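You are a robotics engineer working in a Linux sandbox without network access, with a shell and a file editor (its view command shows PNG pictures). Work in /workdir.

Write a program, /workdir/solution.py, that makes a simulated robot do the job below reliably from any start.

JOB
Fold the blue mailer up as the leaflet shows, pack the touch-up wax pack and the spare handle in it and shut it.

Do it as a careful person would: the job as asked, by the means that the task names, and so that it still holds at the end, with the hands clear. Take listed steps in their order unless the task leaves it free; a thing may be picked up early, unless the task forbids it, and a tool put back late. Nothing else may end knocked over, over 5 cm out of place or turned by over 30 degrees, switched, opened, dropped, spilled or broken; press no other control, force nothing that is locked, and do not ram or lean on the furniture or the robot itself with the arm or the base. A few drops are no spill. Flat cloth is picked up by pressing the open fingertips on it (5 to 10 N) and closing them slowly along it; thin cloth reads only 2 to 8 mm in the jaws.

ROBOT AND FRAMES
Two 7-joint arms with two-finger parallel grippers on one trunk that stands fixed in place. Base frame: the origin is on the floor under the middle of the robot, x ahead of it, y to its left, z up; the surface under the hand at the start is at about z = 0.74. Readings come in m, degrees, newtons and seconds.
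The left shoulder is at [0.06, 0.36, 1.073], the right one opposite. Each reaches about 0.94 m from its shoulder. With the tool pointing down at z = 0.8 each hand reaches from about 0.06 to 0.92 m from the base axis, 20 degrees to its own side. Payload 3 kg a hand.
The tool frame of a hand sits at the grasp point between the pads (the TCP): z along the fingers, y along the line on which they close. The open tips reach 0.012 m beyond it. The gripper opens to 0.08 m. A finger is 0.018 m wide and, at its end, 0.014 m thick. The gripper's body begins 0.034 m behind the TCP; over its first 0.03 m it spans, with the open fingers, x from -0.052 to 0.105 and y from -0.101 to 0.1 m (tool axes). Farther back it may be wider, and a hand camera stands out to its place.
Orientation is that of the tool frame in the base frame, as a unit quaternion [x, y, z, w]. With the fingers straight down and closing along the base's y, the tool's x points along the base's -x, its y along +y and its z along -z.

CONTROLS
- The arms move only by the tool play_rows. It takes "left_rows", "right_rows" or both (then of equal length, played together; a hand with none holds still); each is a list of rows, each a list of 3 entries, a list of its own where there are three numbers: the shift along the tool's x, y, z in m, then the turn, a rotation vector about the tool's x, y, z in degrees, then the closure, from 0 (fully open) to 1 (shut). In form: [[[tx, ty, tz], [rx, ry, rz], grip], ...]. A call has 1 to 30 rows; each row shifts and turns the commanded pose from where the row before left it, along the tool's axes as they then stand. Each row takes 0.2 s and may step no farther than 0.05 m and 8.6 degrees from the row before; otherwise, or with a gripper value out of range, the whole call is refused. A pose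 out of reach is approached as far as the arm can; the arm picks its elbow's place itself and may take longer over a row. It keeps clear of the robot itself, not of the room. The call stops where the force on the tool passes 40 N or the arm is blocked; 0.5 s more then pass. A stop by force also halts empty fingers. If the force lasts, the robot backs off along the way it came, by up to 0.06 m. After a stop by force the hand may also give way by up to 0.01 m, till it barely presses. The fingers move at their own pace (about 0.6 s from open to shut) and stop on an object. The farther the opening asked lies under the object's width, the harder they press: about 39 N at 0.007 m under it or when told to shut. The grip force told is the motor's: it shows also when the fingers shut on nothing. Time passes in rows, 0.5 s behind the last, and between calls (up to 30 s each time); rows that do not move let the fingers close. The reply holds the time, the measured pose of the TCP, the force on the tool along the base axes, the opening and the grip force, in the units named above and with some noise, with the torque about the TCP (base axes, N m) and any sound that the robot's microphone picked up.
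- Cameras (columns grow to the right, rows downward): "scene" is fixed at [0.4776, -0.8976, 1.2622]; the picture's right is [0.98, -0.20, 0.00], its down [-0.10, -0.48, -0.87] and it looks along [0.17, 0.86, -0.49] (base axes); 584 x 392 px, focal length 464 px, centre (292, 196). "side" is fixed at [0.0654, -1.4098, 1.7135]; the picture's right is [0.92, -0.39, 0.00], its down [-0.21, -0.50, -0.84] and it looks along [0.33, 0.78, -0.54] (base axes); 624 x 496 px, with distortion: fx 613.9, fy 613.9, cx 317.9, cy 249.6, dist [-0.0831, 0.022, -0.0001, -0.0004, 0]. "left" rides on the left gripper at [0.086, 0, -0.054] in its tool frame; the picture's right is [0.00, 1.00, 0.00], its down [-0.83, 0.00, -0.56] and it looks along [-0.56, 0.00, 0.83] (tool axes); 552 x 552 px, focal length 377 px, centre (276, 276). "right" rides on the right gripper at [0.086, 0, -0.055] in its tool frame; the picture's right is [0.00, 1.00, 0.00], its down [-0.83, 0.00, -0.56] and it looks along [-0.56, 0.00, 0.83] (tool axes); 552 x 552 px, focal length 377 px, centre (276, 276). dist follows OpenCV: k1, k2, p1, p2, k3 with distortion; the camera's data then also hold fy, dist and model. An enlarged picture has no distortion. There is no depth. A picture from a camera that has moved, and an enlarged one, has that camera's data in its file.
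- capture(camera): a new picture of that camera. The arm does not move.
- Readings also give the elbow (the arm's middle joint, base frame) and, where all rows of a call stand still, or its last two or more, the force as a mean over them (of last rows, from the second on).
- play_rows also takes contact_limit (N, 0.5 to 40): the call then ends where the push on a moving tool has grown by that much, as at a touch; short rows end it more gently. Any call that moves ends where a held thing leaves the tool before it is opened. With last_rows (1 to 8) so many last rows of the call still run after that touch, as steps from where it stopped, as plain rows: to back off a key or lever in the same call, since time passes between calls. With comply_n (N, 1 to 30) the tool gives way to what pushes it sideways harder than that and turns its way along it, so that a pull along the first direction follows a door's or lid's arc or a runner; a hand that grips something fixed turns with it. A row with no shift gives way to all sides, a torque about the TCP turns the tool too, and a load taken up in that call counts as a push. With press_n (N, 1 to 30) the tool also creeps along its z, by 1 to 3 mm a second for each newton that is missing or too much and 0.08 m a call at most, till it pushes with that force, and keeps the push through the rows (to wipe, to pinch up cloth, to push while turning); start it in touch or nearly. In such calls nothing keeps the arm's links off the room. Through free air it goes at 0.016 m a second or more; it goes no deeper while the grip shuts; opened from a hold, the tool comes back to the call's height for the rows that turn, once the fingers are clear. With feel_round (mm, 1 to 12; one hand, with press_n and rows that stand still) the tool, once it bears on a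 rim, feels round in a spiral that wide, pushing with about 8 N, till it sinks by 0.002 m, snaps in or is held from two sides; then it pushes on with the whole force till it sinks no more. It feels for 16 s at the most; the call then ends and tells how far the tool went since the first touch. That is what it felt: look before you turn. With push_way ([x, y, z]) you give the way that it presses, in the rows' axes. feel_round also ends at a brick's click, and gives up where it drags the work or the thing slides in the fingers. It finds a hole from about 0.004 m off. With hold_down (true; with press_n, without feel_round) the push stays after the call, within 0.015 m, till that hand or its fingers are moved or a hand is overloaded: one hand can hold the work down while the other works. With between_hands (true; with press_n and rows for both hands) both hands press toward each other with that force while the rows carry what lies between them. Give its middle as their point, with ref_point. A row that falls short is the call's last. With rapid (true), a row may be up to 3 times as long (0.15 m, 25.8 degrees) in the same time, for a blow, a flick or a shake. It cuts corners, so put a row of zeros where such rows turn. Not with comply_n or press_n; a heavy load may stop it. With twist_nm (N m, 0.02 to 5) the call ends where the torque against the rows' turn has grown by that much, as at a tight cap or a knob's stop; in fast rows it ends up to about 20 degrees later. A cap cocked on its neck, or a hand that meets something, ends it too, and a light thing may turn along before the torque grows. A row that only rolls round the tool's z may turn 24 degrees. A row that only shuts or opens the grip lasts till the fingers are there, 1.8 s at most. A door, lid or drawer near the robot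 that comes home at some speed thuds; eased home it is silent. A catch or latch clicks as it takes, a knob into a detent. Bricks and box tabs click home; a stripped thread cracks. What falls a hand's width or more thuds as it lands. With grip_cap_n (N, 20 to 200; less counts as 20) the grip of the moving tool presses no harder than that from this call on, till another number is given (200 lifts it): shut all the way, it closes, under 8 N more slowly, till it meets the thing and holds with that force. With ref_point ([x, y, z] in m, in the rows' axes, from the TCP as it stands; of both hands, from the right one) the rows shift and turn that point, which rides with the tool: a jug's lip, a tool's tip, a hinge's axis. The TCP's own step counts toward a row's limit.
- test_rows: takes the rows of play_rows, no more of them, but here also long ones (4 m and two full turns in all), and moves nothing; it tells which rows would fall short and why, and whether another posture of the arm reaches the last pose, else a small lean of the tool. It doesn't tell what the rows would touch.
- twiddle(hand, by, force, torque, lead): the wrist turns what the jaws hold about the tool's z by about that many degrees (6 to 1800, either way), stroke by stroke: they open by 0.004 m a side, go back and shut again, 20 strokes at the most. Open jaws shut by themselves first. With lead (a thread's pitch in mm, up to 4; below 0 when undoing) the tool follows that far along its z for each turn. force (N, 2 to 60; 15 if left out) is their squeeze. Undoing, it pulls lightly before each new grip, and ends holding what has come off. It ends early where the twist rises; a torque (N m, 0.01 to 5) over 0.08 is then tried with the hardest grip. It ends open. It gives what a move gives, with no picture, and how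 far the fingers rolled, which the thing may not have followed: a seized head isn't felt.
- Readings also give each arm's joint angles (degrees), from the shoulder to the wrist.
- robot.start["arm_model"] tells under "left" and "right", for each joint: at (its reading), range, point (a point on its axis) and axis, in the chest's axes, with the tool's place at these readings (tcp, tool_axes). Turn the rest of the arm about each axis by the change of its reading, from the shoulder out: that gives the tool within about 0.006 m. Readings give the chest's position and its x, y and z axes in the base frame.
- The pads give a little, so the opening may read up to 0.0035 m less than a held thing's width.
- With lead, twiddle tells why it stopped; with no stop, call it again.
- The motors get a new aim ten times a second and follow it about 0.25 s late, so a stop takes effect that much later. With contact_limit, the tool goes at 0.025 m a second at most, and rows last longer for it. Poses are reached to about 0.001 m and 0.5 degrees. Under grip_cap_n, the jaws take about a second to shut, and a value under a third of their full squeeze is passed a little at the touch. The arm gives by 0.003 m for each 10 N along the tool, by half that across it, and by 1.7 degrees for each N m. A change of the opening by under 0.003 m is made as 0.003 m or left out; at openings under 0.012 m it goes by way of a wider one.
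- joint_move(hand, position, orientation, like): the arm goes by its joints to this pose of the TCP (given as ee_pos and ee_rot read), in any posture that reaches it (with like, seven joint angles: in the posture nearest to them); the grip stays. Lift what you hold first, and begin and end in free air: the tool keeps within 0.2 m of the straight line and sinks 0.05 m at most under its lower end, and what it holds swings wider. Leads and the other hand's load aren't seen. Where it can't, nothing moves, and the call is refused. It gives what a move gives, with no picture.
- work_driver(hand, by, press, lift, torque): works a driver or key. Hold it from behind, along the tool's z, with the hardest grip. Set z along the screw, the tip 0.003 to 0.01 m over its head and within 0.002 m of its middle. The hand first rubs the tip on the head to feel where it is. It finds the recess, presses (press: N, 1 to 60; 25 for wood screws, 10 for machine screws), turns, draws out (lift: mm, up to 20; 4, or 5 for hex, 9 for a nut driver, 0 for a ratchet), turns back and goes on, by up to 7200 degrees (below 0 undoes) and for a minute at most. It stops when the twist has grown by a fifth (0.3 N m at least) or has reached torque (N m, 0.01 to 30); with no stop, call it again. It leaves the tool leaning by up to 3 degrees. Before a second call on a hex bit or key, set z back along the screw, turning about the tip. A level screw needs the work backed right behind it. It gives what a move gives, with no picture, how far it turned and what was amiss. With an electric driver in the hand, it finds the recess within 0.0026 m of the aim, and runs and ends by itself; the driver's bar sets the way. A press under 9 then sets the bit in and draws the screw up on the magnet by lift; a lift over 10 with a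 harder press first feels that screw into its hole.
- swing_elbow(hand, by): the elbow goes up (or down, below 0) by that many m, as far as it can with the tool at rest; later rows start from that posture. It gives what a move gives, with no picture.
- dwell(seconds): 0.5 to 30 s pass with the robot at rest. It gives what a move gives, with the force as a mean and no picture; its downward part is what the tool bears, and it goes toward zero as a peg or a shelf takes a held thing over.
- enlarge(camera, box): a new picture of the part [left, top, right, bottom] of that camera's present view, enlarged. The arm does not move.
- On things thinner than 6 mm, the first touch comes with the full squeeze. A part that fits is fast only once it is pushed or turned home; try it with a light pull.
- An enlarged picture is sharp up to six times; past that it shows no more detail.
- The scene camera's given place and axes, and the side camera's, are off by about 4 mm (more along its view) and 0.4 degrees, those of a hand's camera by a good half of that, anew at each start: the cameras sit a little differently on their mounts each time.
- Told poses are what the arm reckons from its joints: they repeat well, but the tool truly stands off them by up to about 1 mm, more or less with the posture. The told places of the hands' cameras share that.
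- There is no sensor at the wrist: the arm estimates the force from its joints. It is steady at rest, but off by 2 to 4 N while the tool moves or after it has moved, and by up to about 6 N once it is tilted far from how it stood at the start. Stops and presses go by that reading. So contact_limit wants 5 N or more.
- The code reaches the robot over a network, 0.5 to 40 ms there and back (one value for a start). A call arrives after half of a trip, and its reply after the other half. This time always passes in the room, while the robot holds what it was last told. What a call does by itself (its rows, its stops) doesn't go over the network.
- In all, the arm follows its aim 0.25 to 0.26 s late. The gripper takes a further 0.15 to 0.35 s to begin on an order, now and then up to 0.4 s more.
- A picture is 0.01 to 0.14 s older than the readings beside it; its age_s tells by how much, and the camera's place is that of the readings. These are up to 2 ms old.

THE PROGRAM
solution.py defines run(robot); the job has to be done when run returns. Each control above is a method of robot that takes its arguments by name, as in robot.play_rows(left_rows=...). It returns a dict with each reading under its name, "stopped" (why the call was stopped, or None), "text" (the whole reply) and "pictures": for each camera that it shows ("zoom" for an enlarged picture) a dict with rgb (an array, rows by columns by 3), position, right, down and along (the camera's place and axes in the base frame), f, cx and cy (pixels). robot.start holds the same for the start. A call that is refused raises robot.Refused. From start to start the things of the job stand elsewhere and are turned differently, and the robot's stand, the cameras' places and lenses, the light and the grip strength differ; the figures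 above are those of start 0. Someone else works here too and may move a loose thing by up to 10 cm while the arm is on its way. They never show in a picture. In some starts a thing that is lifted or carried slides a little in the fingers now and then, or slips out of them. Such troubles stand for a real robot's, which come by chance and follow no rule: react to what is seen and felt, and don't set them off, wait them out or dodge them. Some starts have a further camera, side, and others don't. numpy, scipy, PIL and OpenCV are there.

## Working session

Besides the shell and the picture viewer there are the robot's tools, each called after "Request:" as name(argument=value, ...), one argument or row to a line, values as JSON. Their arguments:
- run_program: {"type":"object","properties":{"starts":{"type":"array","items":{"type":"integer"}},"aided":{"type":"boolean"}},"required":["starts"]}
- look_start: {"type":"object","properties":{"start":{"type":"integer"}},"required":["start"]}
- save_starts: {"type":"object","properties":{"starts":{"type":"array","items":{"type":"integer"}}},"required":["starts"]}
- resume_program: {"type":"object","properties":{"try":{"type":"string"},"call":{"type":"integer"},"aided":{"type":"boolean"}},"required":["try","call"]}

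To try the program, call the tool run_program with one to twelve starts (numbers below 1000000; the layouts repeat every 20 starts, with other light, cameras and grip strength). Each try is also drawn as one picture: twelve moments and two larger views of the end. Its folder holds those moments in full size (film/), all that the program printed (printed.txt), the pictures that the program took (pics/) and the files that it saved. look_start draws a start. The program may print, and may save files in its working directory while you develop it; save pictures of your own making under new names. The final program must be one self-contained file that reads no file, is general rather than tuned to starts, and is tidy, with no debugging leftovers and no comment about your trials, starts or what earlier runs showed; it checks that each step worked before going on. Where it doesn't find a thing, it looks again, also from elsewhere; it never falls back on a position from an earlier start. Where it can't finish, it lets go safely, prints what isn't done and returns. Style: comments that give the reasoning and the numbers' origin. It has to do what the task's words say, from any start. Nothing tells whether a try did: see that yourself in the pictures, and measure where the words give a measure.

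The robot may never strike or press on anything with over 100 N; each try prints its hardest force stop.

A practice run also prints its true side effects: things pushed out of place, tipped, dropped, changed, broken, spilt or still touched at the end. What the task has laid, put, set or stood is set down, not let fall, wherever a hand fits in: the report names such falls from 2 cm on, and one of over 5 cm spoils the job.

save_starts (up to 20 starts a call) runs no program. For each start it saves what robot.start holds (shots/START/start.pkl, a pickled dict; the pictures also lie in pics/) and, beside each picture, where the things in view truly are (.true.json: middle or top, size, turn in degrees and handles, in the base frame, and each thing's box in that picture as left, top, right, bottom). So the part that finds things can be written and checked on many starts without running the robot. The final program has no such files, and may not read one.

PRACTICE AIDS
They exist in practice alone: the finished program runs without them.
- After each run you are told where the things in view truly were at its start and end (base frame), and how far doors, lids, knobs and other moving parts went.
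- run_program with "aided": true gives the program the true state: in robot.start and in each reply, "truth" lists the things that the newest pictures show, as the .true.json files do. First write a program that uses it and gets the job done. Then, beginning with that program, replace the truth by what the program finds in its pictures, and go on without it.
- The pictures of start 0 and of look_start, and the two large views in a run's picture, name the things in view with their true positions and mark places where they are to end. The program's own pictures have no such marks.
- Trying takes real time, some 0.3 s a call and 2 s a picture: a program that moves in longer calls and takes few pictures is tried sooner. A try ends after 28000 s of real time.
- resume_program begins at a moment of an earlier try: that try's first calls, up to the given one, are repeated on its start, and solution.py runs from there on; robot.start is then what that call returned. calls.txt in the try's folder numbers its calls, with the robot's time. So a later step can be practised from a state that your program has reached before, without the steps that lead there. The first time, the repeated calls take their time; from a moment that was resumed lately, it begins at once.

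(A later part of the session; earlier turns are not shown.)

Request:
run_program(
  starts=[40,41,42,43,44,45,46,47],
  aided=true,
)

```text
start 40: the program ran to its end; ended at 997 s after 611 calls; force stops 0; side effects: none; picture: runs/067_start40/film.png
truly, at the start (base frame, m): blue mailer middle [0.578, -0.051, 0.741], turned -142.0 degrees; touch-up wax pack middle [0.622, -0.421, 0.749], turned 110.0 degrees; blue mailer inside top [0.581, -0.055, 0.743], turned -142.0 degrees; spare handle middle [0.597, 0.211, 0.749], turned 175.0 degrees; blue mailer right lid wing middle [0.601, -0.248, 0.741], turned to 0.0 degrees (shut 90.0, open 0.0); blue mailer front wall middle [0.526, 0.015, 0.741], turned to 0.0 degrees (shut 90.0, open 0.0); blue mailer left front ear middle [0.616, 0.084, 0.741], turned to -0.0 degrees (shut 90.0, open 0.0); blue mailer right back ear middle [0.541, -0.187, 0.741], turned to 0.0 degrees (shut 90.0, open 0.0); blue mailer left outer wall middle [0.675, 0.026, 0.741], turned to -0.0 degrees (shut 90.0, open 0.0); blue mailer right front ear middle [0.438, -0.057, 0.741], turned to -0.0 degrees (shut 90.0, open 0.0); blue mailer left wall top middle [0.702, 0.047, 0.741], turned to 0.0 degrees (shut 90.0, open 0.0); blue mailer tuck flap middle [0.732, -0.245, 0.741], turned to -0.0 degrees (shut 90.0, open 0.0); blue mailer lid middle [0.682, -0.183, 0.741], turned to -0.0 degrees (shut 90.0, open 0.0); blue mailer left inner wall middle [0.728, 0.067, 0.741], turned to 0.0 degrees (shut 90.0, open 0.0); blue mailer right inner wall middle [0.429, -0.17, 0.741], turned to -0.0 degrees (shut 90.0, open 0.0); blue mailer right wall top middle [0.455, -0.15, 0.741], turned to -0.0 degrees (shut 90.0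, open 0.0)
truly, at the end (base frame, m): blue mailer middle [0.604, -0.002, 0.741], turned -91.0 degrees; touch-up wax pack middle [0.629, -0.007, 0.752], turned -96.0 degrees; blue mailer inside top [0.608, -0.003, 0.743], turned -91.0 degrees; spare handle middle [0.593, 0.002, 0.752], turned 92.0 degrees; blue mailer left wall top middle [0.605, 0.088, 0.803], turned to 89.1 degrees (shut 90.0, open 0.0); blue mailer right wall top middle [0.603, -0.093, 0.803], turned to 88.3 degrees (shut 90.0, open 0.0); blue mailer left back ear middle [0.635, 0.087, 0.77], turned to 89.5 degrees (shut 90.0, open 0.0); blue mailer right back ear middle [0.633, -0.093, 0.77], turned to 89.5 degrees (shut 90.0, open 0.0); blue mailer left lid wing middle [0.606, 0.079, 0.778], turned to 91.9 degrees (shut 90.0, open 0.0); blue mailer right lid wing middle [0.604, -0.083, 0.778], turned to 92.6 degrees (shut 90.0, open 0.0); blue mailer left outer wall middle [0.605, 0.091, 0.772], turned to 89.5 degrees (shut 90.0, open 0.0); blue mailer left inner wall middle [0.605, 0.084, 0.773], turned to 90.3 degrees (shut 90.0, open 0.0); blue mailer right outer wall middle [0.603, -0.096, 0.772], turned to 89.5 degrees (shut 90.0, open 0.0); blue mailer right inner wall middle [0.603, -0.089, 0.773], turned to 91.0 degrees (shut 90.0, open 0.0); blue mailer left front ear middle [0.574, 0.088, 0.771], turned to 89.5 degrees (shut 90.0, open 0.0); blue mailer right front ear middle [0.573, -0.092, 0.771], turned to 89.5 degrees (shut 90.0, open 0.0)
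truly, parts that move: blue mailer right lid wing turns from 90 (shut) to 0 (open) degrees: 0 at the start, 0 to 161.3 on the way, 92.6 at the end; blue mailer front wall turns from 90 (shut) to 0 (open) degrees: 0 at the start, 0 to 133.4 on the way, 89.2 at the end; blue mailer left front ear turns from 90 (shut) to 0 (open) degrees: -0 at the start, -0 to 152.5 on the way, 89.5 at the end; blue mailer right back ear turns from 90 (shut) to 0 (open) degrees: 0 at the start, -28.4 to 155.3 on the way, 89.5 at the end; blue mailer left outer wall turns from 90 (shut) to 0 (open) degrees: -0 at the start, -0 to 90.4 on the way, 89.5 at the end; blue mailer right front ear turns from 90 (shut) to 0 (open) degrees: -0 at the start, -0 to 153 on the way, 89.5 at the end; blue mailer left wall top turns from 90 (shut) to 0 (open) degrees: 0 at the start, 0 to 99.1 on the way, 89.1 at the end; blue mailer tuck flap turns from 90 (shut) to 0 (open) degrees: -0 at the start, -1.3 to 116.3 on the way, 88.3 at the end
The mailer is folded, packed and shut.

start 41: the program ran to its end; ended at 891 s after 568 calls; force stops 0; side effects: none; picture: runs/067_start41/film.png
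truly, at the start (base frame, m): blue mailer middle [0.618, 0.028, 0.741], turned -172.0 degrees; touch-up wax pack middle [0.531, -0.269, 0.749], turned -47.0 degrees; blue mailer inside top [0.618, 0.024, 0.743], turned -172.0 degrees; spare handle middle [0.684, 0.35, 0.749], turned 131.0 degrees; blue mailer right lid wing middle [0.539, -0.153, 0.741], turned to 0.0 degrees (shut 90.0, open 0.0); blue mailer right back ear middle [0.518, -0.071, 0.741], turned to 0.0 degrees (shut 90.0, open 0.0); blue mailer tuck flap middle [0.654, -0.216, 0.741], turned to -0.0 degrees (shut 90.0, open 0.0); blue mailer lid middle [0.643, -0.137, 0.741], turned to -0.0 degrees (shut 90.0, open 0.0); blue mailer front wall middle [0.606, 0.112, 0.741], turned to 0.0 degrees (shut 90.0, open 0.0); blue mailer left front ear middle [0.718, 0.127, 0.741], turned to -0.0 degrees (shut 90.0, open 0.0); blue mailer back wall middle [0.63, -0.055, 0.741], turned to -0.0 degrees (shut 90.0, open 0.0); blue mailer right wall top middle [0.462, 0.005, 0.741], turned to -0.0 degrees (shut 90.0, open 0.0); blue mailer right outer wall middle [0.495, 0.01, 0.741], turned to -0.0 degrees (shut 90.0, open 0.0); blue mailer right inner wall middle [0.429, 0.0, 0.741], turned to -0.0 degrees (shut 90.0, open 0.0); blue mailer right front ear middle [0.493, 0.094, 0.741], turned to -0.0 degrees (shut 90.0, open 0.0); blue mailer left lid wing middle [0.746, -0.122, 0.741], turned to 0.0 degrees (shut 90.0, open 0.0)
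truly, at the end (base frame, m): blue mailer middle [0.739, 0.009, 0.826], turned -87.0 degrees; touch-up wax pack middle [0.621, -0.41, 0.749], turned 0.0 degrees; blue mailer inside top [0.738, 0.008, 0.822], turned -87.0 degrees; spare handle middle [0.683, 0.412, 0.749], turned -179.0 degrees; blue mailer left front ear middle [0.776, 0.101, 0.822], turned to 89.5 degrees (shut 90.0, open 0.0); blue mailer right front ear middle [0.786, -0.079, 0.828], turned to 89.5 degrees (shut 90.0, open 0.0); blue mailer front wall middle [0.799, 0.012, 0.84], turned to 91.1 degrees (shut 90.0, open 0.0); blue mailer right outer wall middle [0.765, -0.084, 0.806], turned to 89.6 degrees (shut 90.0, open 0.0); blue mailer left outer wall middle [0.755, 0.102, 0.8], turned to 89.5 degrees (shut 90.0, open 0.0); blue mailer left inner wall middle [0.756, 0.095, 0.8], turned to 91.0 degrees (shut 90.0, open 0.0); blue mailer right inner wall middle [0.765, -0.077, 0.806], turned to 87.2 degrees (shut 90.0, open 0.0); blue mailer right back ear middle [0.742, -0.083, 0.787], turned to 89.5 degrees (shut 90.0, open 0.0); blue mailer left back ear middle [0.732, 0.097, 0.781], turned to 89.5 degrees (shut 90.0, open 0.0); blue mailer left wall top middle [0.776, 0.099, 0.778], turned to 88.4 degrees (shut 90.0, open 0.0); blue mailer right wall top middle [0.786, -0.081, 0.784], turned to 92.1 degrees (shut 90.0, open 0.0); blue mailer back wall middle [0.721, 0.006, 0.767], turned to 89.7 degrees (shut 90.0, open 0.0)
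truly, parts that move: blue mailer right lid wing turns from 90 (shut) to 0 (open) degrees: 0 at the start, -7.9 to 0.8 on the way, -7.9 at the end; blue mailer right back ear turns from 90 (shut) to 0 (open) degrees: 0 at the start, -27.8 to 157.6 on the way, 89.5 at the end; blue mailer tuck flap turns from 90 (shut) to 0 (open) degrees: -0 at the start, -0.7 to 55.7 on the way, 55.7 at the end; blue mailer lid turns from 90 (shut) to 0 (open) degrees: -0 at the start, -0 to 87.3 on the way, 86.2 at the end; blue mailer front wall turns from 90 (shut) to 0 (open) degrees: 0 at the start, 0 to 134.2 on the way, 91.1 at the end; blue mailer left front ear turns from 90 (shut) to 0 (open) degrees: -0 at the start, -0.1 to 147.7 on the way, 89.5 at the end; blue mailer back wall turns from 90 (shut) to 0 (open) degrees: -0 at the start, -0 to 148.4 on the way, 89.7 at the end; blue mailer right wall top turns from 90 (shut) to 0 (open) degrees: -0 at the start, -0.2 to 98 on the way, 92.1 at the end
folding the right wing: the mailer does not look as it should
folding the right wing: the mailer does not look as it should
folding the right wing: the mailer does not look as it should
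folding the right wing: the mailer does not look as it should
folding the right wing: the mailer does not look as it should
Not done: folding the right wing, folding the tuck flap, packing the w

start 42: the program ran to its end; ended at 1010 s after 608 calls; force stops 0; side effects: none; picture: runs/067_start42/film.png
truly, at the start (base frame, m): blue mailer middle [0.614, 0.023, 0.741], turned -56.0 degrees; touch-up wax pack middle [0.643, -0.27, 0.749], turned -83.0 degrees; blue mailer inside top [0.618, 0.025, 0.743], turned -56.0 degrees; spare handle middle [0.814, 0.302, 0.749], turned -153.0 degrees; blue mailer left back ear middle [0.62, 0.164, 0.741], turned to 0.0 degrees (shut 90.0, open 0.0); blue mailer left lid wing middle [0.695, 0.204, 0.741], turned to 0.0 degrees (shut 90.0, open 0.0); blue mailer right front ear middle [0.609, -0.118, 0.741], turned to -0.0 degrees (shut 90.0, open 0.0); blue mailer left inner wall middle [0.507, 0.182, 0.741], turned to 0.0 degrees (shut 90.0, open 0.0); blue mailer left wall top middle [0.526, 0.154, 0.741], turned to 0.0 degrees (shut 90.0, open 0.0); blue mailer left outer wall middle [0.545, 0.126, 0.741], turned to -0.0 degrees (shut 90.0, open 0.0); blue mailer front wall middle [0.544, -0.024, 0.741], turned to 0.0 degrees (shut 90.0, open 0.0); blue mailer right outer wall middle [0.684, -0.08, 0.741], turned to -0.0 degrees (shut 90.0, open 0.0); blue mailer right wall top middle [0.703, -0.108, 0.741], turned to 0.0 degrees (shut 90.0, open 0.0); blue mailer right inner wall middle [0.721, -0.135, 0.741], turned to 0.0 degrees (shut 90.0, open 0.0); blue mailer lid middle [0.753, 0.117, 0.741], turned to -0.0 degrees (shut 90.0, open 0.0); blue mailer back wall middle [0.684, 0.071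, 0.741], turned to -0.0 degrees (shut 90.0, open 0.0)
truly, at the end (base frame, m): blue mailer middle [0.634, -0.005, 0.741], turned -89.0 degrees; touch-up wax pack middle [0.66, -0.007, 0.752], turned 90.0 degrees; blue mailer inside top [0.638, -0.005, 0.743], turned -89.0 degrees; spare handle middle [0.625, -0.005, 0.752], turned 90.0 degrees; blue mailer right wall top middle [0.635, -0.096, 0.803], turned to 88.4 degrees (shut 90.0, open 0.0); blue mailer left wall top middle [0.633, 0.085, 0.803], turned to 88.0 degrees (shut 90.0, open 0.0); blue mailer right back ear middle [0.665, -0.095, 0.77], turned to 89.5 degrees (shut 90.0, open 0.0); blue mailer left back ear middle [0.663, 0.085, 0.77], turned to 89.5 degrees (shut 90.0, open 0.0); blue mailer right lid wing middle [0.636, -0.086, 0.778], turned to 93.1 degrees (shut 90.0, open 0.0); blue mailer right outer wall middle [0.635, -0.099, 0.772], turned to 89.5 degrees (shut 90.0, open 0.0); blue mailer left lid wing middle [0.634, 0.076, 0.778], turned to 91.7 degrees (shut 90.0, open 0.0); blue mailer right inner wall middle [0.635, -0.092, 0.773], turned to 90.9 degrees (shut 90.0, open 0.0); blue mailer left outer wall middle [0.633, 0.088, 0.772], turned to 89.5 degrees (shut 90.0, open 0.0); blue mailer left inner wall middle [0.633, 0.081, 0.773], turned to 91.3 degrees (shut 90.0, open 0.0); blue mailer right front ear middle [0.605, -0.096, 0.771], turned to 89.5 degrees (shut 90.0, open 0.0); blue mailer lid middle [0.634, -0.005, 0.8], turned to 91.3 degrees (shut 90.0, open 0.0)
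truly, parts that move: blue mailer left back ear turns from 90 (shut) to 0 (open) degrees: 0 at the start, -27.6 to 152.6 on the way, 89.5 at the end; blue mailer left lid wing turns from 90 (shut) to 0 (open) degrees: 0 at the start, -0.1 to 160 on the way, 91.7 at the end; blue mailer right front ear turns from 90 (shut) to 0 (open) degrees: -0 at the start, -0.7 to 151.2 on the way, 89.5 at the end; blue mailer left inner wall turns from 90 (shut) to 0 (open) degrees: 0 at the start, 0 to 107.1 on the way, 91.3 at the end; blue mailer left wall top turns from 90 (shut) to 0 (open) degrees: 0 at the start, -0.1 to 99.2 on the way, 88 at the end; blue mailer left outer wall turns from 90 (shut) to 0 (open) degrees: -0 at the start, -0.4 to 90.4 on the way, 89.5 at the end; blue mailer front wall turns from 90 (shut) to 0 (open) degrees: 0 at the start, 0 to 134.6 on the way, 89.2 at the end; blue mailer right outer wall turns from 90 (shut) to 0 (open) degrees: -0 at the start, -0 to 90.4 on the way, 89.5 at the end
The mailer is folded, packed and shut.

start 43: the program ran to its end; ended at 992 s after 579 calls; force stops 0; side effects: none; picture: runs/067_start43/film.png
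truly, at the start (base frame, m): blue mailer middle [0.641, -0.166, 0.741], turned 132.0 degrees; touch-up wax pack middle [0.522, -0.475, 0.749], turned 132.0 degrees; blue mailer inside top [0.638, -0.169, 0.743], turned 132.0 degrees; spare handle middle [0.646, 0.172, 0.749], turned 1.0 degrees; blue mailer right inner wall middle [0.513, -0.025, 0.741], turned to 0.0 degrees (shut 90.0, open 0.0); blue mailer right wall top middle [0.535, -0.049, 0.741], turned to 0.0 degrees (shut 90.0, open 0.0); blue mailer right front ear middle [0.627, -0.026, 0.741], turned to -0.0 degrees (shut 90.0, open 0.0); blue mailer right outer wall middle [0.558, -0.074, 0.741], turned to -0.0 degrees (shut 90.0, open 0.0); blue mailer right back ear middle [0.503, -0.138, 0.741], turned to 0.0 degrees (shut 90.0, open 0.0); blue mailer front wall middle [0.704, -0.11, 0.741], turned to 0.0 degrees (shut 90.0, open 0.0); blue mailer left lid wing middle [0.587, -0.356, 0.741], turned to 0.0 degrees (shut 90.0, open 0.0); blue mailer back wall middle [0.579, -0.223, 0.741], turned to -0.0 degrees (shut 90.0, open 0.0); blue mailer right lid wing middle [0.447, -0.202, 0.741], turned to 0.0 degrees (shut 90.0, open 0.0); blue mailer tuck flap middle [0.458, -0.332, 0.741], turned to -0.0 degrees (shut 90.0, open 0.0); blue mailer lid middle [0.517, -0.279, 0.741], turned to -0.0 degrees (shut 90.0, open 0.0); blue mailer left back ear middle [0.656, -0.306, 0.741], turned to 0.0 degrees (shut 90.0, open 0.0)
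truly, at the end (base frame, m): blue mailer middle [0.602, -0.002, 0.741], turned -90.0 degrees; touch-up wax pack middle [0.628, -0.006, 0.752], turned -90.0 degrees; spare handle middle [0.592, 0.0, 0.752], turned 89.0 degrees; blue mailer left wall top middle [0.603, 0.089, 0.802], turned to 93.1 degrees (shut 90.0, open 0.0); blue mailer right wall top middle [0.601, -0.092, 0.803], turned to 88.2 degrees (shut 90.0, open 0.0); blue mailer left back ear middle [0.632, 0.088, 0.77], turned to 89.5 degrees (shut 90.0, open 0.0); blue mailer right back ear middle [0.631, -0.092, 0.77], turned to 89.5 degrees (shut 90.0, open 0.0); blue mailer left lid wing middle [0.604, 0.08, 0.778], turned to 91.0 degrees (shut 90.0, open 0.0); blue mailer right lid wing middle [0.602, -0.083, 0.778], turned to 92.4 degrees (shut 90.0, open 0.0); blue mailer left outer wall middle [0.603, 0.092, 0.772], turned to 89.6 degrees (shut 90.0, open 0.0); blue mailer right outer wall middle [0.601, -0.095, 0.772], turned to 89.5 degrees (shut 90.0, open 0.0); blue mailer left inner wall middle [0.603, 0.085, 0.772], turned to 86.3 degrees (shut 90.0, open 0.0); blue mailer right inner wall middle [0.601, -0.088, 0.773], turned to 91.2 degrees (shut 90.0, open 0.0); blue mailer left front ear middle [0.572, 0.089, 0.771], turned to 89.5 degrees (shut 90.0, open 0.0); blue mailer lid middle [0.602, -0.002, 0.8], turned to 91.3 degrees (shut 90.0, open 0.0); blue mailer back wall middle [0.655, -0.002, 0.772], turned to 91.2 degrees (shut 90.0, open 0.0)
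truly, parts that move: blue mailer right inner wall turns from 90 (shut) to 0 (open) degrees: 0 at the start, 0 to 107.4 on the way, 91.2 at the end; blue mailer right wall top turns from 90 (shut) to 0 (open) degrees: 0 at the start, -0.1 to 98.5 on the way, 88.2 at the end; blue mailer right front ear turns from 90 (shut) to 0 (open) degrees: -0 at the start, -1.7 to 152.4 on the way, 89.5 at the end; blue mailer right outer wall turns from 90 (shut) to 0 (open) degrees: -0 at the start, -0.6 to 90.4 on the way, 89.5 at the end; blue mailer right back ear turns from 90 (shut) to 0 (open) degrees: 0 at the start, -31.3 to 153.9 on the way, 89.5 at the end; blue mailer front wall turns from 90 (shut) to 0 (open) degrees: 0 at the start, 0 to 135.2 on the way, 89.2 at the end; blue mailer left lid wing turns from 90 (shut) to 0 (open) degrees: 0 at the start, 0 to 158.4 on the way, 91 at the end; blue mailer back wall turns from 90 (shut) to 0 (open) degrees: -0 at the start, -0 to 149.3 on the way, 91.2 at the end
The mailer is folded, packed and shut.

start 44: the program ran to its end; ended at 1040 s after 643 calls; force stops 0; side effects: none; picture: runs/067_start44/film.png
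truly, at the start (base frame, m): blue mailer middle [0.612, -0.032, 0.741], turned -85.0 degrees; touch-up wax pack middle [0.696, -0.341, 0.749], turned 76.0 degrees; blue mailer inside top [0.616, -0.032, 0.743], turned -85.0 degrees; spare handle middle [0.811, 0.152, 0.749], turned -1.0 degrees; blue mailer left inner wall middle [0.597, 0.158, 0.741], turned to 0.0 degrees (shut 90.0, open 0.0); blue mailer left wall top middle [0.599, 0.125, 0.741], turned to 0.0 degrees (shut 90.0, open 0.0); blue mailer left outer wall middle [0.602, 0.092, 0.741], turned to -0.0 degrees (shut 90.0, open 0.0); blue mailer left back ear middle [0.686, 0.088, 0.741], turned to 0.0 degrees (shut 90.0, open 0.0); blue mailer left front ear middle [0.52, 0.074, 0.741], turned to -0.0 degrees (shut 90.0, open 0.0); blue mailer right front ear middle [0.539, -0.152, 0.741], turned to -0.0 degrees (shut 90.0, open 0.0); blue mailer right inner wall middle [0.628, -0.223, 0.741], turned to 0.0 degrees (shut 90.0, open 0.0); blue mailer right wall top middle [0.625, -0.189, 0.741], turned to 0.0 degrees (shut 90.0, open 0.0); blue mailer left lid wing middle [0.771, 0.086, 0.741], turned to 0.0 degrees (shut 90.0, open 0.0); blue mailer right outer wall middle [0.622, -0.156, 0.741], turned to -0.0 degrees (shut 90.0, open 0.0); blue mailer front wall middle [0.528, -0.039, 0.741], turned to 0.0 degrees (shut 90.0, open 0.0); blue mailer back wall middle [0.697, -0.025, 0.741], turned to -0.0 degrees (shut 90.0, open 0.0)
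truly, at the end (base frame, m): blue mailer middle [0.599, -0.001, 0.741], turned -89.0 degrees; touch-up wax pack middle [0.611, 0.0, 0.752], turned 91.0 degrees; blue mailer inside top [0.603, -0.001, 0.743], turned -89.0 degrees; spare handle middle [0.575, 0.001, 0.76], turned 91.0 degrees; blue mailer right wall top middle [0.601, -0.091, 0.803], turned to 88.3 degrees (shut 90.0, open 0.0); blue mailer left wall top middle [0.597, 0.089, 0.803], turned to 88.4 degrees (shut 90.0, open 0.0); blue mailer right back ear middle [0.63, -0.09, 0.77], turned to 89.5 degrees (shut 90.0, open 0.0); blue mailer left back ear middle [0.627, 0.09, 0.77], turned to 89.5 degrees (shut 90.0, open 0.0); blue mailer right lid wing middle [0.601, -0.082, 0.778], turned to 92.4 degrees (shut 90.0, open 0.0); blue mailer right outer wall middle [0.601, -0.094, 0.772], turned to 89.5 degrees (shut 90.0, open 0.0); blue mailer left lid wing middle [0.598, 0.081, 0.778], turned to 91.1 degrees (shut 90.0, open 0.0); blue mailer right inner wall middle [0.6, -0.087, 0.773], turned to 91.0 degrees (shut 90.0, open 0.0); blue mailer left outer wall middle [0.597, 0.093, 0.772], turned to 89.5 degrees (shut 90.0, open 0.0); blue mailer left inner wall middle [0.597, 0.086, 0.773], turned to 90.9 degrees (shut 90.0, open 0.0); blue mailer right front ear middle [0.57, -0.091, 0.771], turned to 89.5 degrees (shut 90.0, open 0.0); blue mailer lid middle [0.599, -0.001, 0.8], turned to 91.3 degrees (shut 90.0, open 0.0)
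truly, parts that move: blue mailer left inner wall turns from 90 (shut) to 0 (open) degrees: 0 at the start, 0 to 110.7 on the way, 90.9 at the end; blue mailer left wall top turns from 90 (shut) to 0 (open) degrees: 0 at the start, -0.1 to 99.4 on the way, 88.4 at the end; blue mailer left outer wall turns from 90 (shut) to 0 (open) degrees: -0 at the start, -0.9 to 90.4 on the way, 89.5 at the end; blue mailer left back ear turns from 90 (shut) to 0 (open) degrees: 0 at the start, -27.8 to 147.6 on the way, 89.5 at the end; blue mailer left front ear turns from 90 (shut) to 0 (open) degrees: -0 at the start, -0.8 to 155.1 on the way, 89.5 at the end; blue mailer right front ear turns from 90 (shut) to 0 (open) degrees: -0 at the start, -0.8 to 155.1 on the way, 89.5 at the end; blue mailer right inner wall turns from 90 (shut) to 0 (open) degrees: 0 at the start, 0 to 108.7 on the way, 91 at the end; blue mailer right wall top turns from 90 (shut) to 0 (open) degrees: 0 at the start, 0 to 91.5 on the way, 88.3 at the end
The mailer is folded, packed and shut.

start 45: the program ran to its end; ended at 1023 s after 620 calls; force stops 0; side effects: none; picture: runs/067_start45/film.png
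truly, at the start (base frame, m): blue mailer middle [0.592, -0.147, 0.741], turned -66.0 degrees; touch-up wax pack middle [0.54, -0.447, 0.749], turned -150.0 degrees; blue mailer inside top [0.596, -0.146, 0.743], turned -66.0 degrees; spare handle middle [0.711, 0.24, 0.749], turned -163.0 degrees; blue mailer right front ear middle [0.562, -0.285, 0.741], turned to -0.0 degrees (shut 90.0, open 0.0); blue mailer front wall middle [0.515, -0.181, 0.741], turned to 0.0 degrees (shut 90.0, open 0.0); blue mailer left inner wall middle [0.515, 0.027, 0.741], turned to 0.0 degrees (shut 90.0, open 0.0); blue mailer left wall top middle [0.528, -0.003, 0.741], turned to 0.0 degrees (shut 90.0, open 0.0); blue mailer right outer wall middle [0.643, -0.261, 0.741], turned to -0.0 degrees (shut 90.0, open 0.0); blue mailer left outer wall middle [0.542, -0.034, 0.741], turned to -0.0 degrees (shut 90.0, open 0.0); blue mailer left front ear middle [0.47, -0.077, 0.741], turned to -0.0 degrees (shut 90.0, open 0.0); blue mailer right wall top middle [0.656, -0.292, 0.741], turned to 0.0 degrees (shut 90.0, open 0.0); blue mailer left back ear middle [0.622, -0.01, 0.741], turned to 0.0 degrees (shut 90.0, open 0.0); blue mailer right inner wall middle [0.67, -0.322, 0.741], turned to 0.0 degrees (shut 90.0, open 0.0); blue mailer left lid wing middle [0.703, 0.016, 0.741], turned to 0.0 degrees (shut 90.0, open 0.0); blue mailer right back ear middle [0.714, -0.217, 0.741], turned to 0.0 degrees (shut 90.0, open 0.0)
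truly, at the end (base frame, m): blue mailer middle [0.602, 0.0, 0.741], turned -89.0 degrees; touch-up wax pack middle [0.629, -0.001, 0.752], turned -89.0 degrees; blue mailer inside top [0.606, 0.0, 0.743], turned -89.0 degrees; spare handle middle [0.594, 0.003, 0.752], turned 92.0 degrees; blue mailer right wall top middle [0.603, -0.09, 0.803], turned to 88.5 degrees (shut 90.0, open 0.0); blue mailer left wall top middle [0.6, 0.09, 0.803], turned to 88.9 degrees (shut 90.0, open 0.0); blue mailer right back ear middle [0.633, -0.089, 0.77], turned to 89.5 degrees (shut 90.0, open 0.0); blue mailer left back ear middle [0.63, 0.091, 0.77], turned to 89.5 degrees (shut 90.0, open 0.0); blue mailer right lid wing middle [0.604, -0.081, 0.778], turned to 91.2 degrees (shut 90.0, open 0.0); blue mailer left lid wing middle [0.601, 0.083, 0.778], turned to 89.0 degrees (shut 90.0, open 0.0); blue mailer right outer wall middle [0.603, -0.093, 0.772], turned to 89.5 degrees (shut 90.0, open 0.0); blue mailer right inner wall middle [0.603, -0.086, 0.773], turned to 90.9 degrees (shut 90.0, open 0.0); blue mailer left outer wall middle [0.6, 0.094, 0.772], turned to 89.5 degrees (shut 90.0, open 0.0); blue mailer left inner wall middle [0.6, 0.087, 0.773], turned to 90.5 degrees (shut 90.0, open 0.0); blue mailer right front ear middle [0.573, -0.09, 0.771], turned to 89.5 degrees (shut 90.0, open 0.0); blue mailer lid middle [0.602, 0.0, 0.8], turned to 91.3 degrees (shut 90.0, open 0.0)
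truly, parts that move: blue mailer right front ear turns from 90 (shut) to 0 (open) degrees: -0 at the start, -0 to 147.3 on the way, 89.5 at the end; blue mailer front wall turns from 90 (shut) to 0 (open) degrees: 0 at the start, 0 to 133.4 on the way, 89.2 at the end; blue mailer left inner wall turns from 90 (shut) to 0 (open) degrees: 0 at the start, 0 to 110 on the way, 90.5 at the end; blue mailer left wall top turns from 90 (shut) to 0 (open) degrees: 0 at the start, -0.1 to 99.4 on the way, 88.9 at the end; blue mailer right outer wall turns from 90 (shut) to 0 (open) degrees: -0 at the start, -0 to 90.5 on the way, 89.5 at the end; blue mailer left outer wall turns from 90 (shut) to 0 (open) degrees: -0 at the start, -0.3 to 90.4 on the way, 89.5 at the end; blue mailer left front ear turns from 90 (shut) to 0 (open) degrees: -0 at the start, -0 to 150.6 on the way, 89.5 at the end; blue mailer right wall top turns from 90 (shut) to 0 (open) degrees: 0 at the start, 0 to 95.5 on the way, 88.5 at the end
The mailer is folded, packed and shut.

start 46: the program ran to its end; ended at 977 s after 589 calls; force stops 0; side effects: none; picture: runs/067_start46/film.png
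truly, at the start (base frame, m): blue mailer middle [0.582, 0.053, 0.741], turned -140.0 degrees; touch-up wax pack middle [0.666, -0.348, 0.749], turned 30.0 degrees; blue mailer inside top [0.585, 0.05, 0.743], turned -140.0 degrees; spare handle middle [0.74, 0.389, 0.749], turned 68.0 degrees; blue mailer left front ear middle [0.616, 0.19, 0.741], turned to -0.0 degrees (shut 90.0, open 0.0); blue mailer right lid wing middle [0.611, -0.143, 0.741], turned to 0.0 degrees (shut 90.0, open 0.0); blue mailer front wall middle [0.528, 0.117, 0.741], turned to 0.0 degrees (shut 90.0, open 0.0); blue mailer right back ear middle [0.549, -0.084, 0.741], turned to 0.0 degrees (shut 90.0, open 0.0); blue mailer lid middle [0.69, -0.075, 0.741], turned to -0.0 degrees (shut 90.0, open 0.0); blue mailer tuck flap middle [0.741, -0.136, 0.741], turned to -0.0 degrees (shut 90.0, open 0.0); blue mailer left outer wall middle [0.677, 0.133, 0.741], turned to -0.0 degrees (shut 90.0, open 0.0); blue mailer left wall top middle [0.703, 0.155, 0.741], turned to 0.0 degrees (shut 90.0, open 0.0); blue mailer left inner wall middle [0.729, 0.176, 0.741], turned to 0.0 degrees (shut 90.0, open 0.0); blue mailer back wall middle [0.637, -0.012, 0.741], turned to -0.0 degrees (shut 90.0, open 0.0); blue mailer right outer wall middle [0.488, -0.027, 0.741], turned to -0.0 degrees (shut 90.0, open 0.0); blue mailer right wall top middle [0.462, -0.049, 0.741], turned to -0.0 degrees (shut 90.0, open 0.0)
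truly, at the end (base frame, m): blue mailer middle [0.606, -0.006, 0.741], turned -91.0 degrees; touch-up wax pack middle [0.63, -0.011, 0.752], turned 89.0 degrees; blue mailer inside top [0.61, -0.006, 0.743], turned -91.0 degrees; spare handle middle [0.595, -0.004, 0.752], turned 88.0 degrees; blue mailer left wall top middle [0.608, 0.084, 0.803], turned to 88.4 degrees (shut 90.0, open 0.0); blue mailer right wall top middle [0.604, -0.096, 0.803], turned to 89.0 degrees (shut 90.0, open 0.0); blue mailer left back ear middle [0.638, 0.083, 0.77], turned to 89.5 degrees (shut 90.0, open 0.0); blue mailer right back ear middle [0.633, -0.097, 0.77], turned to 89.5 degrees (shut 90.0, open 0.0); blue mailer left lid wing middle [0.609, 0.074, 0.778], turned to 93.3 degrees (shut 90.0, open 0.0); blue mailer left outer wall middle [0.608, 0.087, 0.772], turned to 89.5 degrees (shut 90.0, open 0.0); blue mailer left inner wall middle [0.608, 0.08, 0.773], turned to 90.9 degrees (shut 90.0, open 0.0); blue mailer right lid wing middle [0.605, -0.087, 0.778], turned to 93.2 degrees (shut 90.0, open 0.0); blue mailer right outer wall middle [0.604, -0.1, 0.772], turned to 89.5 degrees (shut 90.0, open 0.0); blue mailer right inner wall middle [0.604, -0.093, 0.773], turned to 90.3 degrees (shut 90.0, open 0.0); blue mailer left front ear middle [0.578, 0.085, 0.771], turned to 89.5 degrees (shut 90.0, open 0.0); blue mailer lid middle [0.606, -0.006, 0.8], turned to 91.3 degrees (shut 90.0, open 0.0)
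truly, parts that move: blue mailer left front ear turns from 90 (shut) to 0 (open) degrees: -0 at the start, -1.3 to 149.5 on the way, 89.5 at the end; blue mailer right lid wing turns from 90 (shut) to 0 (open) degrees: 0 at the start, 0 to 162.3 on the way, 93.2 at the end; blue mailer front wall turns from 90 (shut) to 0 (open) degrees: 0 at the start, 0 to 135 on the way, 89.2 at the end; blue mailer right back ear turns from 90 (shut) to 0 (open) degrees: 0 at the start, -27.6 to 150.6 on the way, 89.5 at the end; blue mailer lid turns from 90 (shut) to 0 (open) degrees: -0 at the start, -106.6 to 91.3 on the way, 91.3 at the end; blue mailer tuck flap turns from 90 (shut) to 0 (open) degrees: -0 at the start, -0 to 117 on the way, 88.3 at the end; blue mailer left outer wall turns from 90 (shut) to 0 (open) degrees: -0 at the start, -1.3 to 90.4 on the way, 89.5 at the end; blue mailer left wall top turns from 90 (shut) to 0 (open) degrees: 0 at the start, 0 to 99.2 on the way, 88.4 at the end
The mailer is folded, packed and shut.

start 47: the program ran to its end; ended at 1035 s after 626 calls; force stops 0; side effects: none; picture: runs/067_start47/film.png
truly, at the start (base frame, m): blue mailer middle [0.685, 0.013, 0.741], turned 139.0 degrees; touch-up wax pack middle [0.832, -0.311, 0.749], turned 129.0 degrees; blue mailer inside top [0.682, 0.01, 0.743], turned 139.0 degrees; spare handle middle [0.539, 0.306, 0.749], turned 25.0 degrees; blue mailer left lid wing middle [0.653, -0.182, 0.741], turned to 0.0 degrees (shut 90.0, open 0.0); blue mailer right front ear middle [0.654, 0.15, 0.741], turned to -0.0 degrees (shut 90.0, open 0.0); blue mailer tuck flap middle [0.522, -0.173, 0.741], turned to -0.0 degrees (shut 90.0, open 0.0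); blue mailer right inner wall middle [0.541, 0.139, 0.741], turned to 0.0 degrees (shut 90.0, open 0.0); blue mailer right wall top middle [0.566, 0.117, 0.741], turned to 0.0 degrees (shut 90.0, open 0.0); blue mailer lid middle [0.574, -0.113, 0.741], turned to -0.0 degrees (shut 90.0, open 0.0); blue mailer right outer wall middle [0.592, 0.095, 0.741], turned to -0.0 degrees (shut 90.0, open 0.0); blue mailer left back ear middle [0.716, -0.124, 0.741], turned to 0.0 degrees (shut 90.0, open 0.0); blue mailer front wall middle [0.74, 0.076, 0.741], turned to 0.0 degrees (shut 90.0, open 0.0); blue mailer back wall middle [0.629, -0.051, 0.741], turned to -0.0 degrees (shut 90.0, open 0.0); blue mailer right back ear middle [0.545, 0.025, 0.741], turned to 0.0 degrees (shut 90.0, open 0.0); blue mailer right lid wing middle [0.496, -0.044, 0.741], turned to 0.0 degrees (shut 90.0, open 0.0)
truly, at the end (base frame, m): blue mailer middle [0.604, -0.003, 0.741], turned -91.0 degrees; touch-up wax pack middle [0.629, -0.009, 0.752], turned -92.0 degrees; blue mailer inside top [0.608, -0.003, 0.743], turned -91.0 degrees; spare handle middle [0.594, -0.001, 0.752], turned 88.0 degrees; blue mailer left wall top middle [0.605, 0.087, 0.803], turned to 88.9 degrees (shut 90.0, open 0.0); blue mailer right wall top middle [0.603, -0.094, 0.803], turned to 88.3 degrees (shut 90.0, open 0.0); blue mailer left back ear middle [0.635, 0.086, 0.77], turned to 89.5 degrees (shut 90.0, open 0.0); blue mailer right back ear middle [0.633, -0.094, 0.77], turned to 89.5 degrees (shut 90.0, open 0.0); blue mailer left lid wing middle [0.606, 0.078, 0.778], turned to 92.7 degrees (shut 90.0, open 0.0); blue mailer right lid wing middle [0.604, -0.084, 0.778], turned to 92.5 degrees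 (shut 90.0, open 0.0); blue mailer left outer wall middle [0.605, 0.09, 0.772], turned to 89.5 degrees (shut 90.0, open 0.0); blue mailer right outer wall middle [0.603, -0.097, 0.772], turned to 89.5 degrees (shut 90.0, open 0.0); blue mailer left inner wall middle [0.605, 0.083, 0.773], turned to 90.5 degrees (shut 90.0, open 0.0); blue mailer right inner wall middle [0.603, -0.09, 0.773], turned to 91.1 degrees (shut 90.0, open 0.0); blue mailer left front ear middle [0.575, 0.087, 0.771], turned to 89.5 degrees (shut 90.0, open 0.0); blue mailer right front ear middle [0.572, -0.093, 0.771], turned to 89.5 degrees (shut 90.0, open 0.0)
truly, parts that move: blue mailer left lid wing turns from 90 (shut) to 0 (open) degrees: 0 at the start, -0.3 to 161.9 on the way, 92.7 at the end; blue mailer right front ear turns from 90 (shut) to 0 (open) degrees: -0 at the start, -0.6 to 152.2 on the way, 89.5 at the end; blue mailer tuck flap turns from 90 (shut) to 0 (open) degrees: -0 at the start, -1.7 to 116.6 on the way, 88.3 at the end; blue mailer right inner wall turns from 90 (shut) to 0 (open) degrees: 0 at the start, 0 to 110.2 on the way, 91.1 at the end; blue mailer right wall top turns from 90 (shut) to 0 (open) degrees: 0 at the start, -0.2 to 98.1 on the way, 88.3 at the end; blue mailer lid turns from 90 (shut) to 0 (open) degrees: -0 at the start, -105.6 to 91.3 on the way, 91.3 at the end; blue mailer right outer wall turns from 90 (shut) to 0 (open) degrees: -0 at the start, -0.3 to 90.4 on the way, 89.5 at the end; blue mailer left back ear turns from 90 (shut) to 0 (open) degrees: 0 at the start, -27.9 to 153.8 on the way, 89.5 at the end
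setting the wax pack aside: the jaws missed the wax pack
The mailer is folded, packed and shut.
```

```bash
cd /workdir; ./S 67 130 | grep -v "row 1 \["; cat src/6_poses.py
```

```text
#### 067_start40
== 6 turning the box to the robot  #207 t=326 peak=30
== 20 shutting the lid  #559 t=913 peak=3
PRINT The mailer is folded, packed and shut.
END #611 t=997 peak=15 cpu=20
#### 067_start41
== 6 turning the box to the robot  #219 t=335 peak=33
== 16 folding the right wing  #461 t=761 peak=7
PRINT folding the right wing: the mailer does not look as it should
PRINT folding the right wing: the mailer does not look as it should
PRINT folding the right wing: the mailer does not look as it should
PRINT folding the right wing: the mailer does not look as it should
PRINT folding the right wing: the mailer does not look as it should
PRINT Not done: folding the right wing, folding the tuck flap, packing the wax pack, packing the handle, s
END #568 t=891 peak=8 cpu=30
#### 067_start42
== 3 folding the front wall  #50 t=70 peak=2
== 6 turning the box to the robot  #218 t=341 peak=30
== 20 shutting the lid  #553 t=921 peak=4
PRINT The mailer is folded, packed and shut.
END #608 t=1010 peak=17 cpu=19
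#### 067_start43
== 6 turning the box to the robot  #183 t=313 peak=26
== 19 packing the handle  #502 t=865 peak=3
== 20 shutting the lid  #528 t=905 peak=3
PRINT The mailer is folded, packed and shut.
END #579 t=992 peak=17 cpu=19
#### 067_start44
== 6 turning the box to the robot  #238 t=362 peak=31
== 19 packing the handle  #558 t=909 peak=3
  STOP #582 stopped in row 13 (left hand): the force on the tool changed by as much as was asked; the  [ 2.2  0.9 -1.2] [-1.4  0.4
== 20 shutting the lid  #589 t=951 peak=5
PRINT The mailer is folded, packed and shut.
END #643 t=1040 peak=17 cpu=20
#### 067_start45
== 6 turning the box to the robot  #231 t=357 peak=28
== 20 shutting the lid  #571 t=940 peak=3
PRINT The mailer is folded, packed and shut.
END #620 t=1023 peak=18 cpu=19
#### 067_start46
== 6 turning the box to the robot  #189 t=306 peak=28
== 20 shutting the lid  #536 t=889 peak=3
PRINT The mailer is folded, packed and shut.
END #589 t=977 peak=15 cpu=19
#### 067_start47
== 1 setting the wax pack aside  #24 t=28 peak=5
PRINT setting the wax pack aside: the jaws missed the wax pack
== 6 turning the box to the robot  #219 t=350 peak=27
== 20 shutting the lid  #569 t=944 peak=3
PRINT The mailer is folded, packed and shut.
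END #626 t=1035 peak=18 cpu=20
# ---------------------------------------------------------------------------------------------------- hand poses
# M is the mailer's frame and s the sign of x on the side that a hand works from. Once the box faces the robot,
# s = 1 is the right hand's side. Hands lean sideways wherever they can: a lean toward the shoulder straightens the wrist.

HAND_AT = {1: 'right', -1: 'left'}


def outward(s):
    return 90 - 90 * s


def lookout(h, target, az, slant, distance):
    """The open hand with its camera at the bearing az from the target (mirrored for the right hand), looking down at it
    slant degrees off the vertical. The target is 27 degrees off the tool's z: mid-picture, clear of the fingers."""
    az *= SIDE[h]
    R = hand(az, slant - 27, az)
    eye = target + distance * vec(sin(slant) * cos(az), sin(slant) * sin(az), cos(slant))
    return Pose(eye - R @ vec(86, 0, -54), R, 80)


def touch(at, normal, R, half_width=14):
    """The TCP that puts the leading corner of the shut fingertips on the point `at` of a face with that normal."""
    lead = np.clip(-6 * normal @ R, -1, 1)
    return at + 1.5 * normal - R @ vec(9 * lead[0], half_width * lead[1], 12)


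def in_frame(M, axes, origin, tcp, R, g):
    return M.pose(origin + axes @ tcp, axes @ R, g, (0, 0, 0))


# The cage: two shut hands stand in opposite inside corners of the flat blank, which then follows them exactly.
CAGES = [((-s * 139.4, -55.3), back) for s in (1, -1) for back in ((s * 139.4, 55.3), (s * 77.3, 219.5))]


def cage_pose(M, corner, az, gap, z):
    half = vec(9, 14) if az % 180 == 0 else vec(14, 9)
    return M.pose((*(corner + np.sign(corner) * (half + gap)), z), hand(az), 0)


def plan_cage(start, goal):
    """Corners for the two hands and the farthest frame on the way to goal that they can take the blank to, or None.
    The hands must stay in reach, and within 52 degrees of side by side, or the arms get in each other's way."""
    for part in (1, 0.75, 0.5, 0.35, 0.2):
        options = []
        for left, right in CAGES + [pair[::-1] for pair in CAGES]:
            strain = 0
            for k in (0, 0.5, 1):
                l, r = start.toward(goal, part * k).out([(*left, 0), (*right, 0)])
                strain = max(strain, abs(wrap(bearing(l - r) - 90)) / 52,
                             (reach('left', l) - 600) / 160, (reach('right', r) - 600) / 160)
            options.append((strain, left, right))
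        strain, left, right = min(options)
        if strain < 1:
            return {'left': left, 'right': right}, start.toward(goal, part)
    return None


def ramp(M, sy, x, angle, radius, lean):
    """Shut fingertips on the outer face of the front (sy = -1) or back wall at that angle, radius from its crease."""
    R, normal = hand(-90 * sy, lean, 90 * sy), vec(0, sy * sin(angle), -cos(angle))
    at = vec(x, sy * (54 + radius * cos(angle)), 1.5 + radius * sin(angle)) + 1.5 * normal
    return M.pose(at, R, 0, (9 * np.clip(-8 * normal @ R[:, 0], -1, 1), 0, 12))


def wall_frame(sy, angle):
    """Axes and origin of the front or back wall; when it stands upright, the axes are the mailer's own."""
    return rx(sy * (angle - 90)), vec(0, sy * 54, 1.5)


def clamp_pose(mailer, x, lean, z=47, g=None):
    """The jaws astride the front wall, in line with it, so that shutting them doesn't tip the box."""
    out = outward(np.sign(x))
    R, t = folded(mailer.angles)['front']
    return in_frame(mailer.frame, R @ rx(90), R @ vec(0, -54, 0) + t, vec(x, 0, z), hand(out, lean, out), g)


def front_ear_pose(M, s, wall, angle, z=41):
    """Upright fingers on the outer face of a front ear; the card bears on their flare, which is 16 wide there."""
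    R = hand(-90, 6, outward(s))
    at = vec(s * 90, 0, z) + np.interp(angle, (0, 90), (22, 27)) * vec(s * cos(angle), sin(angle), 0)
    return in_frame(M, *wall_frame(-1, wall), touch(at, vec(s * sin(angle), -cos(angle), 0), R, 16), R, 0)


def back_ear_pose(M, s, wall, angle):
    """The rear finger of a part-open hand sweeps a back ear from the side, under the wing. With the jaws open
    the camera stays in front of the wing; they shut as the ear goes round, to fit between it and the front ear."""
    def by_angle(angles, values):
        return np.interp(angle, angles, values)

    out = outward(s)
    axes, origin = wall_frame(1, wall + by_angle((-10, 20, 70, 110), (0, 5, 5, 0)))
    g = by_angle((-40, 0, 70, 110), (78, 36, 36, 0))
    R = rx(4) @ hand(out + 180, by_angle((70, 120), (62, 58)), out)
    at = (vec(s * 90, 0, by_angle((60, 120), (44, 31))) + 1.5 * vec(s * sin(angle), cos(angle), 0)
          + by_angle((50, 110), (38, 27)) * vec(s * cos(angle), -sin(angle), 0))
    corner = vec(9, np.sign(R[1, 1]) * (g / 2 + by_angle((80, 100), (0, 14))), 12)
    return in_frame(M, axes, origin, at - R @ corner, R, g)


def side_face(s, outer, rolled, along):
    """A point on the outer face of a side strip, `along` the inner wall, and the normal there.
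    outer is the outer wall's angle and rolled that of the two creases of the wall's top together."""
    def way(a):
        return vec(s * cos(a), 0, sin(a))

    normal = way(outer + rolled - 90)
    return (vec(s * 93.2, 0, 1.5) + 61.2 * way(outer) + 6.7 * way(outer + rolled / 2) + along * way(outer + rolled)
            + 1.5 * normal), normal


def side_ramp(M, s, outer, along, lean):
    R = hand(outward(s) + 180, lean, outward(s))
    at, normal = side_face(s, outer, 0, along)
    return M.pose(at + vec(0, -8, 0), R, 0, (9 * np.clip(-8 * normal @ R[:, 0], -1, 1), 0, 12))


def side_roll(M, s, total, g=None, along=None):
    """The inner fingertip on the inner wall when that has turned by total: first the whole strip stands up, then the
    wall rolls over and down while the other fingertip backs the outer wall. Toward the end the hand leans inward, which
    lifts the inner fingertip: it then pushes the wall sideways instead of jamming the tabs on the floor."""
    lean = np.interp(total, (90, 180, 240), (40, 28, -12))
    at, normal = side_face(s, min(total, 90), max(total - 90, 0),
                           along or np.interp(total, (30, 90, 180, 246), (48, 42, 38, 42)))
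    across = vec(-s * cos(lean), 0, sin(lean))
    if g is None:
        backing = (95.2 + 20 * max(0, -sin(lean)) - s * at[0]) / cos(lean)
        g = np.interp(total, (40, 90, 150), (0, 44, 52)) if total < 180 else backing
    at = at - across * (g / 2 + 7 - 7 * np.clip(5 * normal @ across, -1, 1))
    return M.pose(at + vec(0, -4, 0), hand(-90, lean, outward(s)), g)


def pinch_pose(M, s, g, lean, z):
    """The jaws round both walls of a side, which are 9.7 thick together."""
    across = vec(-s * cos(lean), 0, sin(lean))
    return M.pose(vec(s * (95.2 - 20 * sin(lean)), -4, z) + across * max(g, 9.7) / 2, hand(-90, lean, outward(s)), g)


def lid_frame(back, lid):
    """Axes (x, outward, along the lid) and the origin on the lid's crease."""
    axes, origin = wall_frame(1, back)
    return axes @ rx(lid), origin + axes @ vec(0, 0, 61)


def wing_pose(M, s, back, lid, angle):
    """Shut fingers from the side on a wing's outer face. The push tilts back wall and lid forward by 3 and 5 degrees."""
    def by_angle(angles, values):
        return np.interp(angle, angles, values)

    R = rz(-s * by_angle((0, 60, 150), (5, 15, 8))) @ hand(outward(s) + 180, 68, outward(s))
    at = vec(s * 82, 0, by_angle((60, 110), (40, 50))) + by_angle((60, 120), (33, 31)) * vec(s * cos(angle), -sin(angle), 0)
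    frame = lid_frame(back + by_angle((0, 20, 70, 110), (0, 3, 3, -1)), lid + by_angle((0, 20, 70, 110), (1, 3, 3, -1)))
    return in_frame(M, *frame, touch(at, vec(s * sin(angle), cos(angle), 0), R), R, 0)


def tuck_pose(M, s, back, lid, height=42, g=None):
    """The jaws astride the tuck flap, which stands upright whatever the lid's angle."""
    axes, origin = lid_frame(back, lid)
    return M.pose(origin + axes @ vec(s * 35, 0, 104.5) + vec(0, 0, height), hand(outward(s), 25, outward(s)), g, (0, 0, 0))


def wall_top_pose(M, s, z):
    """Both fingertips end-on on the outer edge of a side wall's top, leaning out so that lid and wing pass the hand."""
    return M.pose((s * 94.7, 4, z), hand(outward(s), 39, outward(s)), 66, (-3, 0, 12))


def on_lid(lid, short, off=1.5):
    """(y, z) of the point `short` before the lid's far crease and `off` outside its mid-plane, the back wall upright."""
    return vec(55, 62.5) + (104.5 - short) * vec(-sin(lid), cos(lid)) + off * vec(cos(lid), sin(lid))


def lid_push_pose(M, s, lid, off=0):
    """Shut fingers from the side on the lid's outer face. A push on the tuck flap would only fold that."""
    R = hand(outward(s) + 180, 62, outward(s))
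    return M.pose(touch(vec(s * 64, *on_lid(lid, 22, off)), vec(0, cos(lid), sin(lid)), R), R, 0, (0, 0, 0))


def astride_pose(M, s, rear, lean, g):
    """The rear fingertip's inner corner at rear = (y, z), the wrist leaning toward the front."""
    return M.pose((-s * 10, *(rear - g / 2 * vec(cos(lean), sin(lean)))), hand(outward(s), lean, -90), g)


def vee_pose(M, s, lid, tuck, short, along):
    """One fingertip on the lid and one on the tuck flap. Both creases spring against them, so both angles are set."""
    rear, a = on_lid(lid, short), lid + tuck
    across = rear - (on_lid(lid, 0, 0) + along * vec(-sin(a), cos(a)) + 1.5 * vec(cos(a), sin(a)))
    return astride_pose(M, s, rear, bearing(across), np.hypot(*across))


def grasp_axes(h, at, choices):
    """Tool axes for taking a thing at `at` with the camera at one of these azimuths: upright, or leaning as little as the
    reach asks, and rather along the thing than across it, which would tilt the pads. None if it is out of reach."""
    options = []
    for az in choices:
        turn = (SIDE[h] * az + 75) % 360 - 75
        for along in range(-30, 31, 5):
            for across in (-10, -5, 0, 5, 10):
                R = rz(az) @ ry(along) @ rx(across) @ hand(0)
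                if -45 < turn < 245 and reach(h, at - 190 * R[:, 2]) < 780:
                    options.append((abs(along) + 3 * abs(across) + abs(turn - 120) / 40, len(options), R))
    return min(options)[2] if options else None


def item_axes(h, place, for_box):
    """Tool axes for taking an item, or None. For the box the hand must be upright, so that the item hangs level, and
    the bow of a lying handle must point away from the robot once the camera is on the arm's side."""
    lie, frame = place
    choices = [frame.yaw + 90 - 90 * SIDE[h]] if for_box and lie.grip else [frame.yaw, frame.yaw + 180]
    R = grasp_axes(h, frame.out((0, lie.grip, 0)), choices)
    return None if for_box and R is not None and R[2, 2] > -0.999 else R
```

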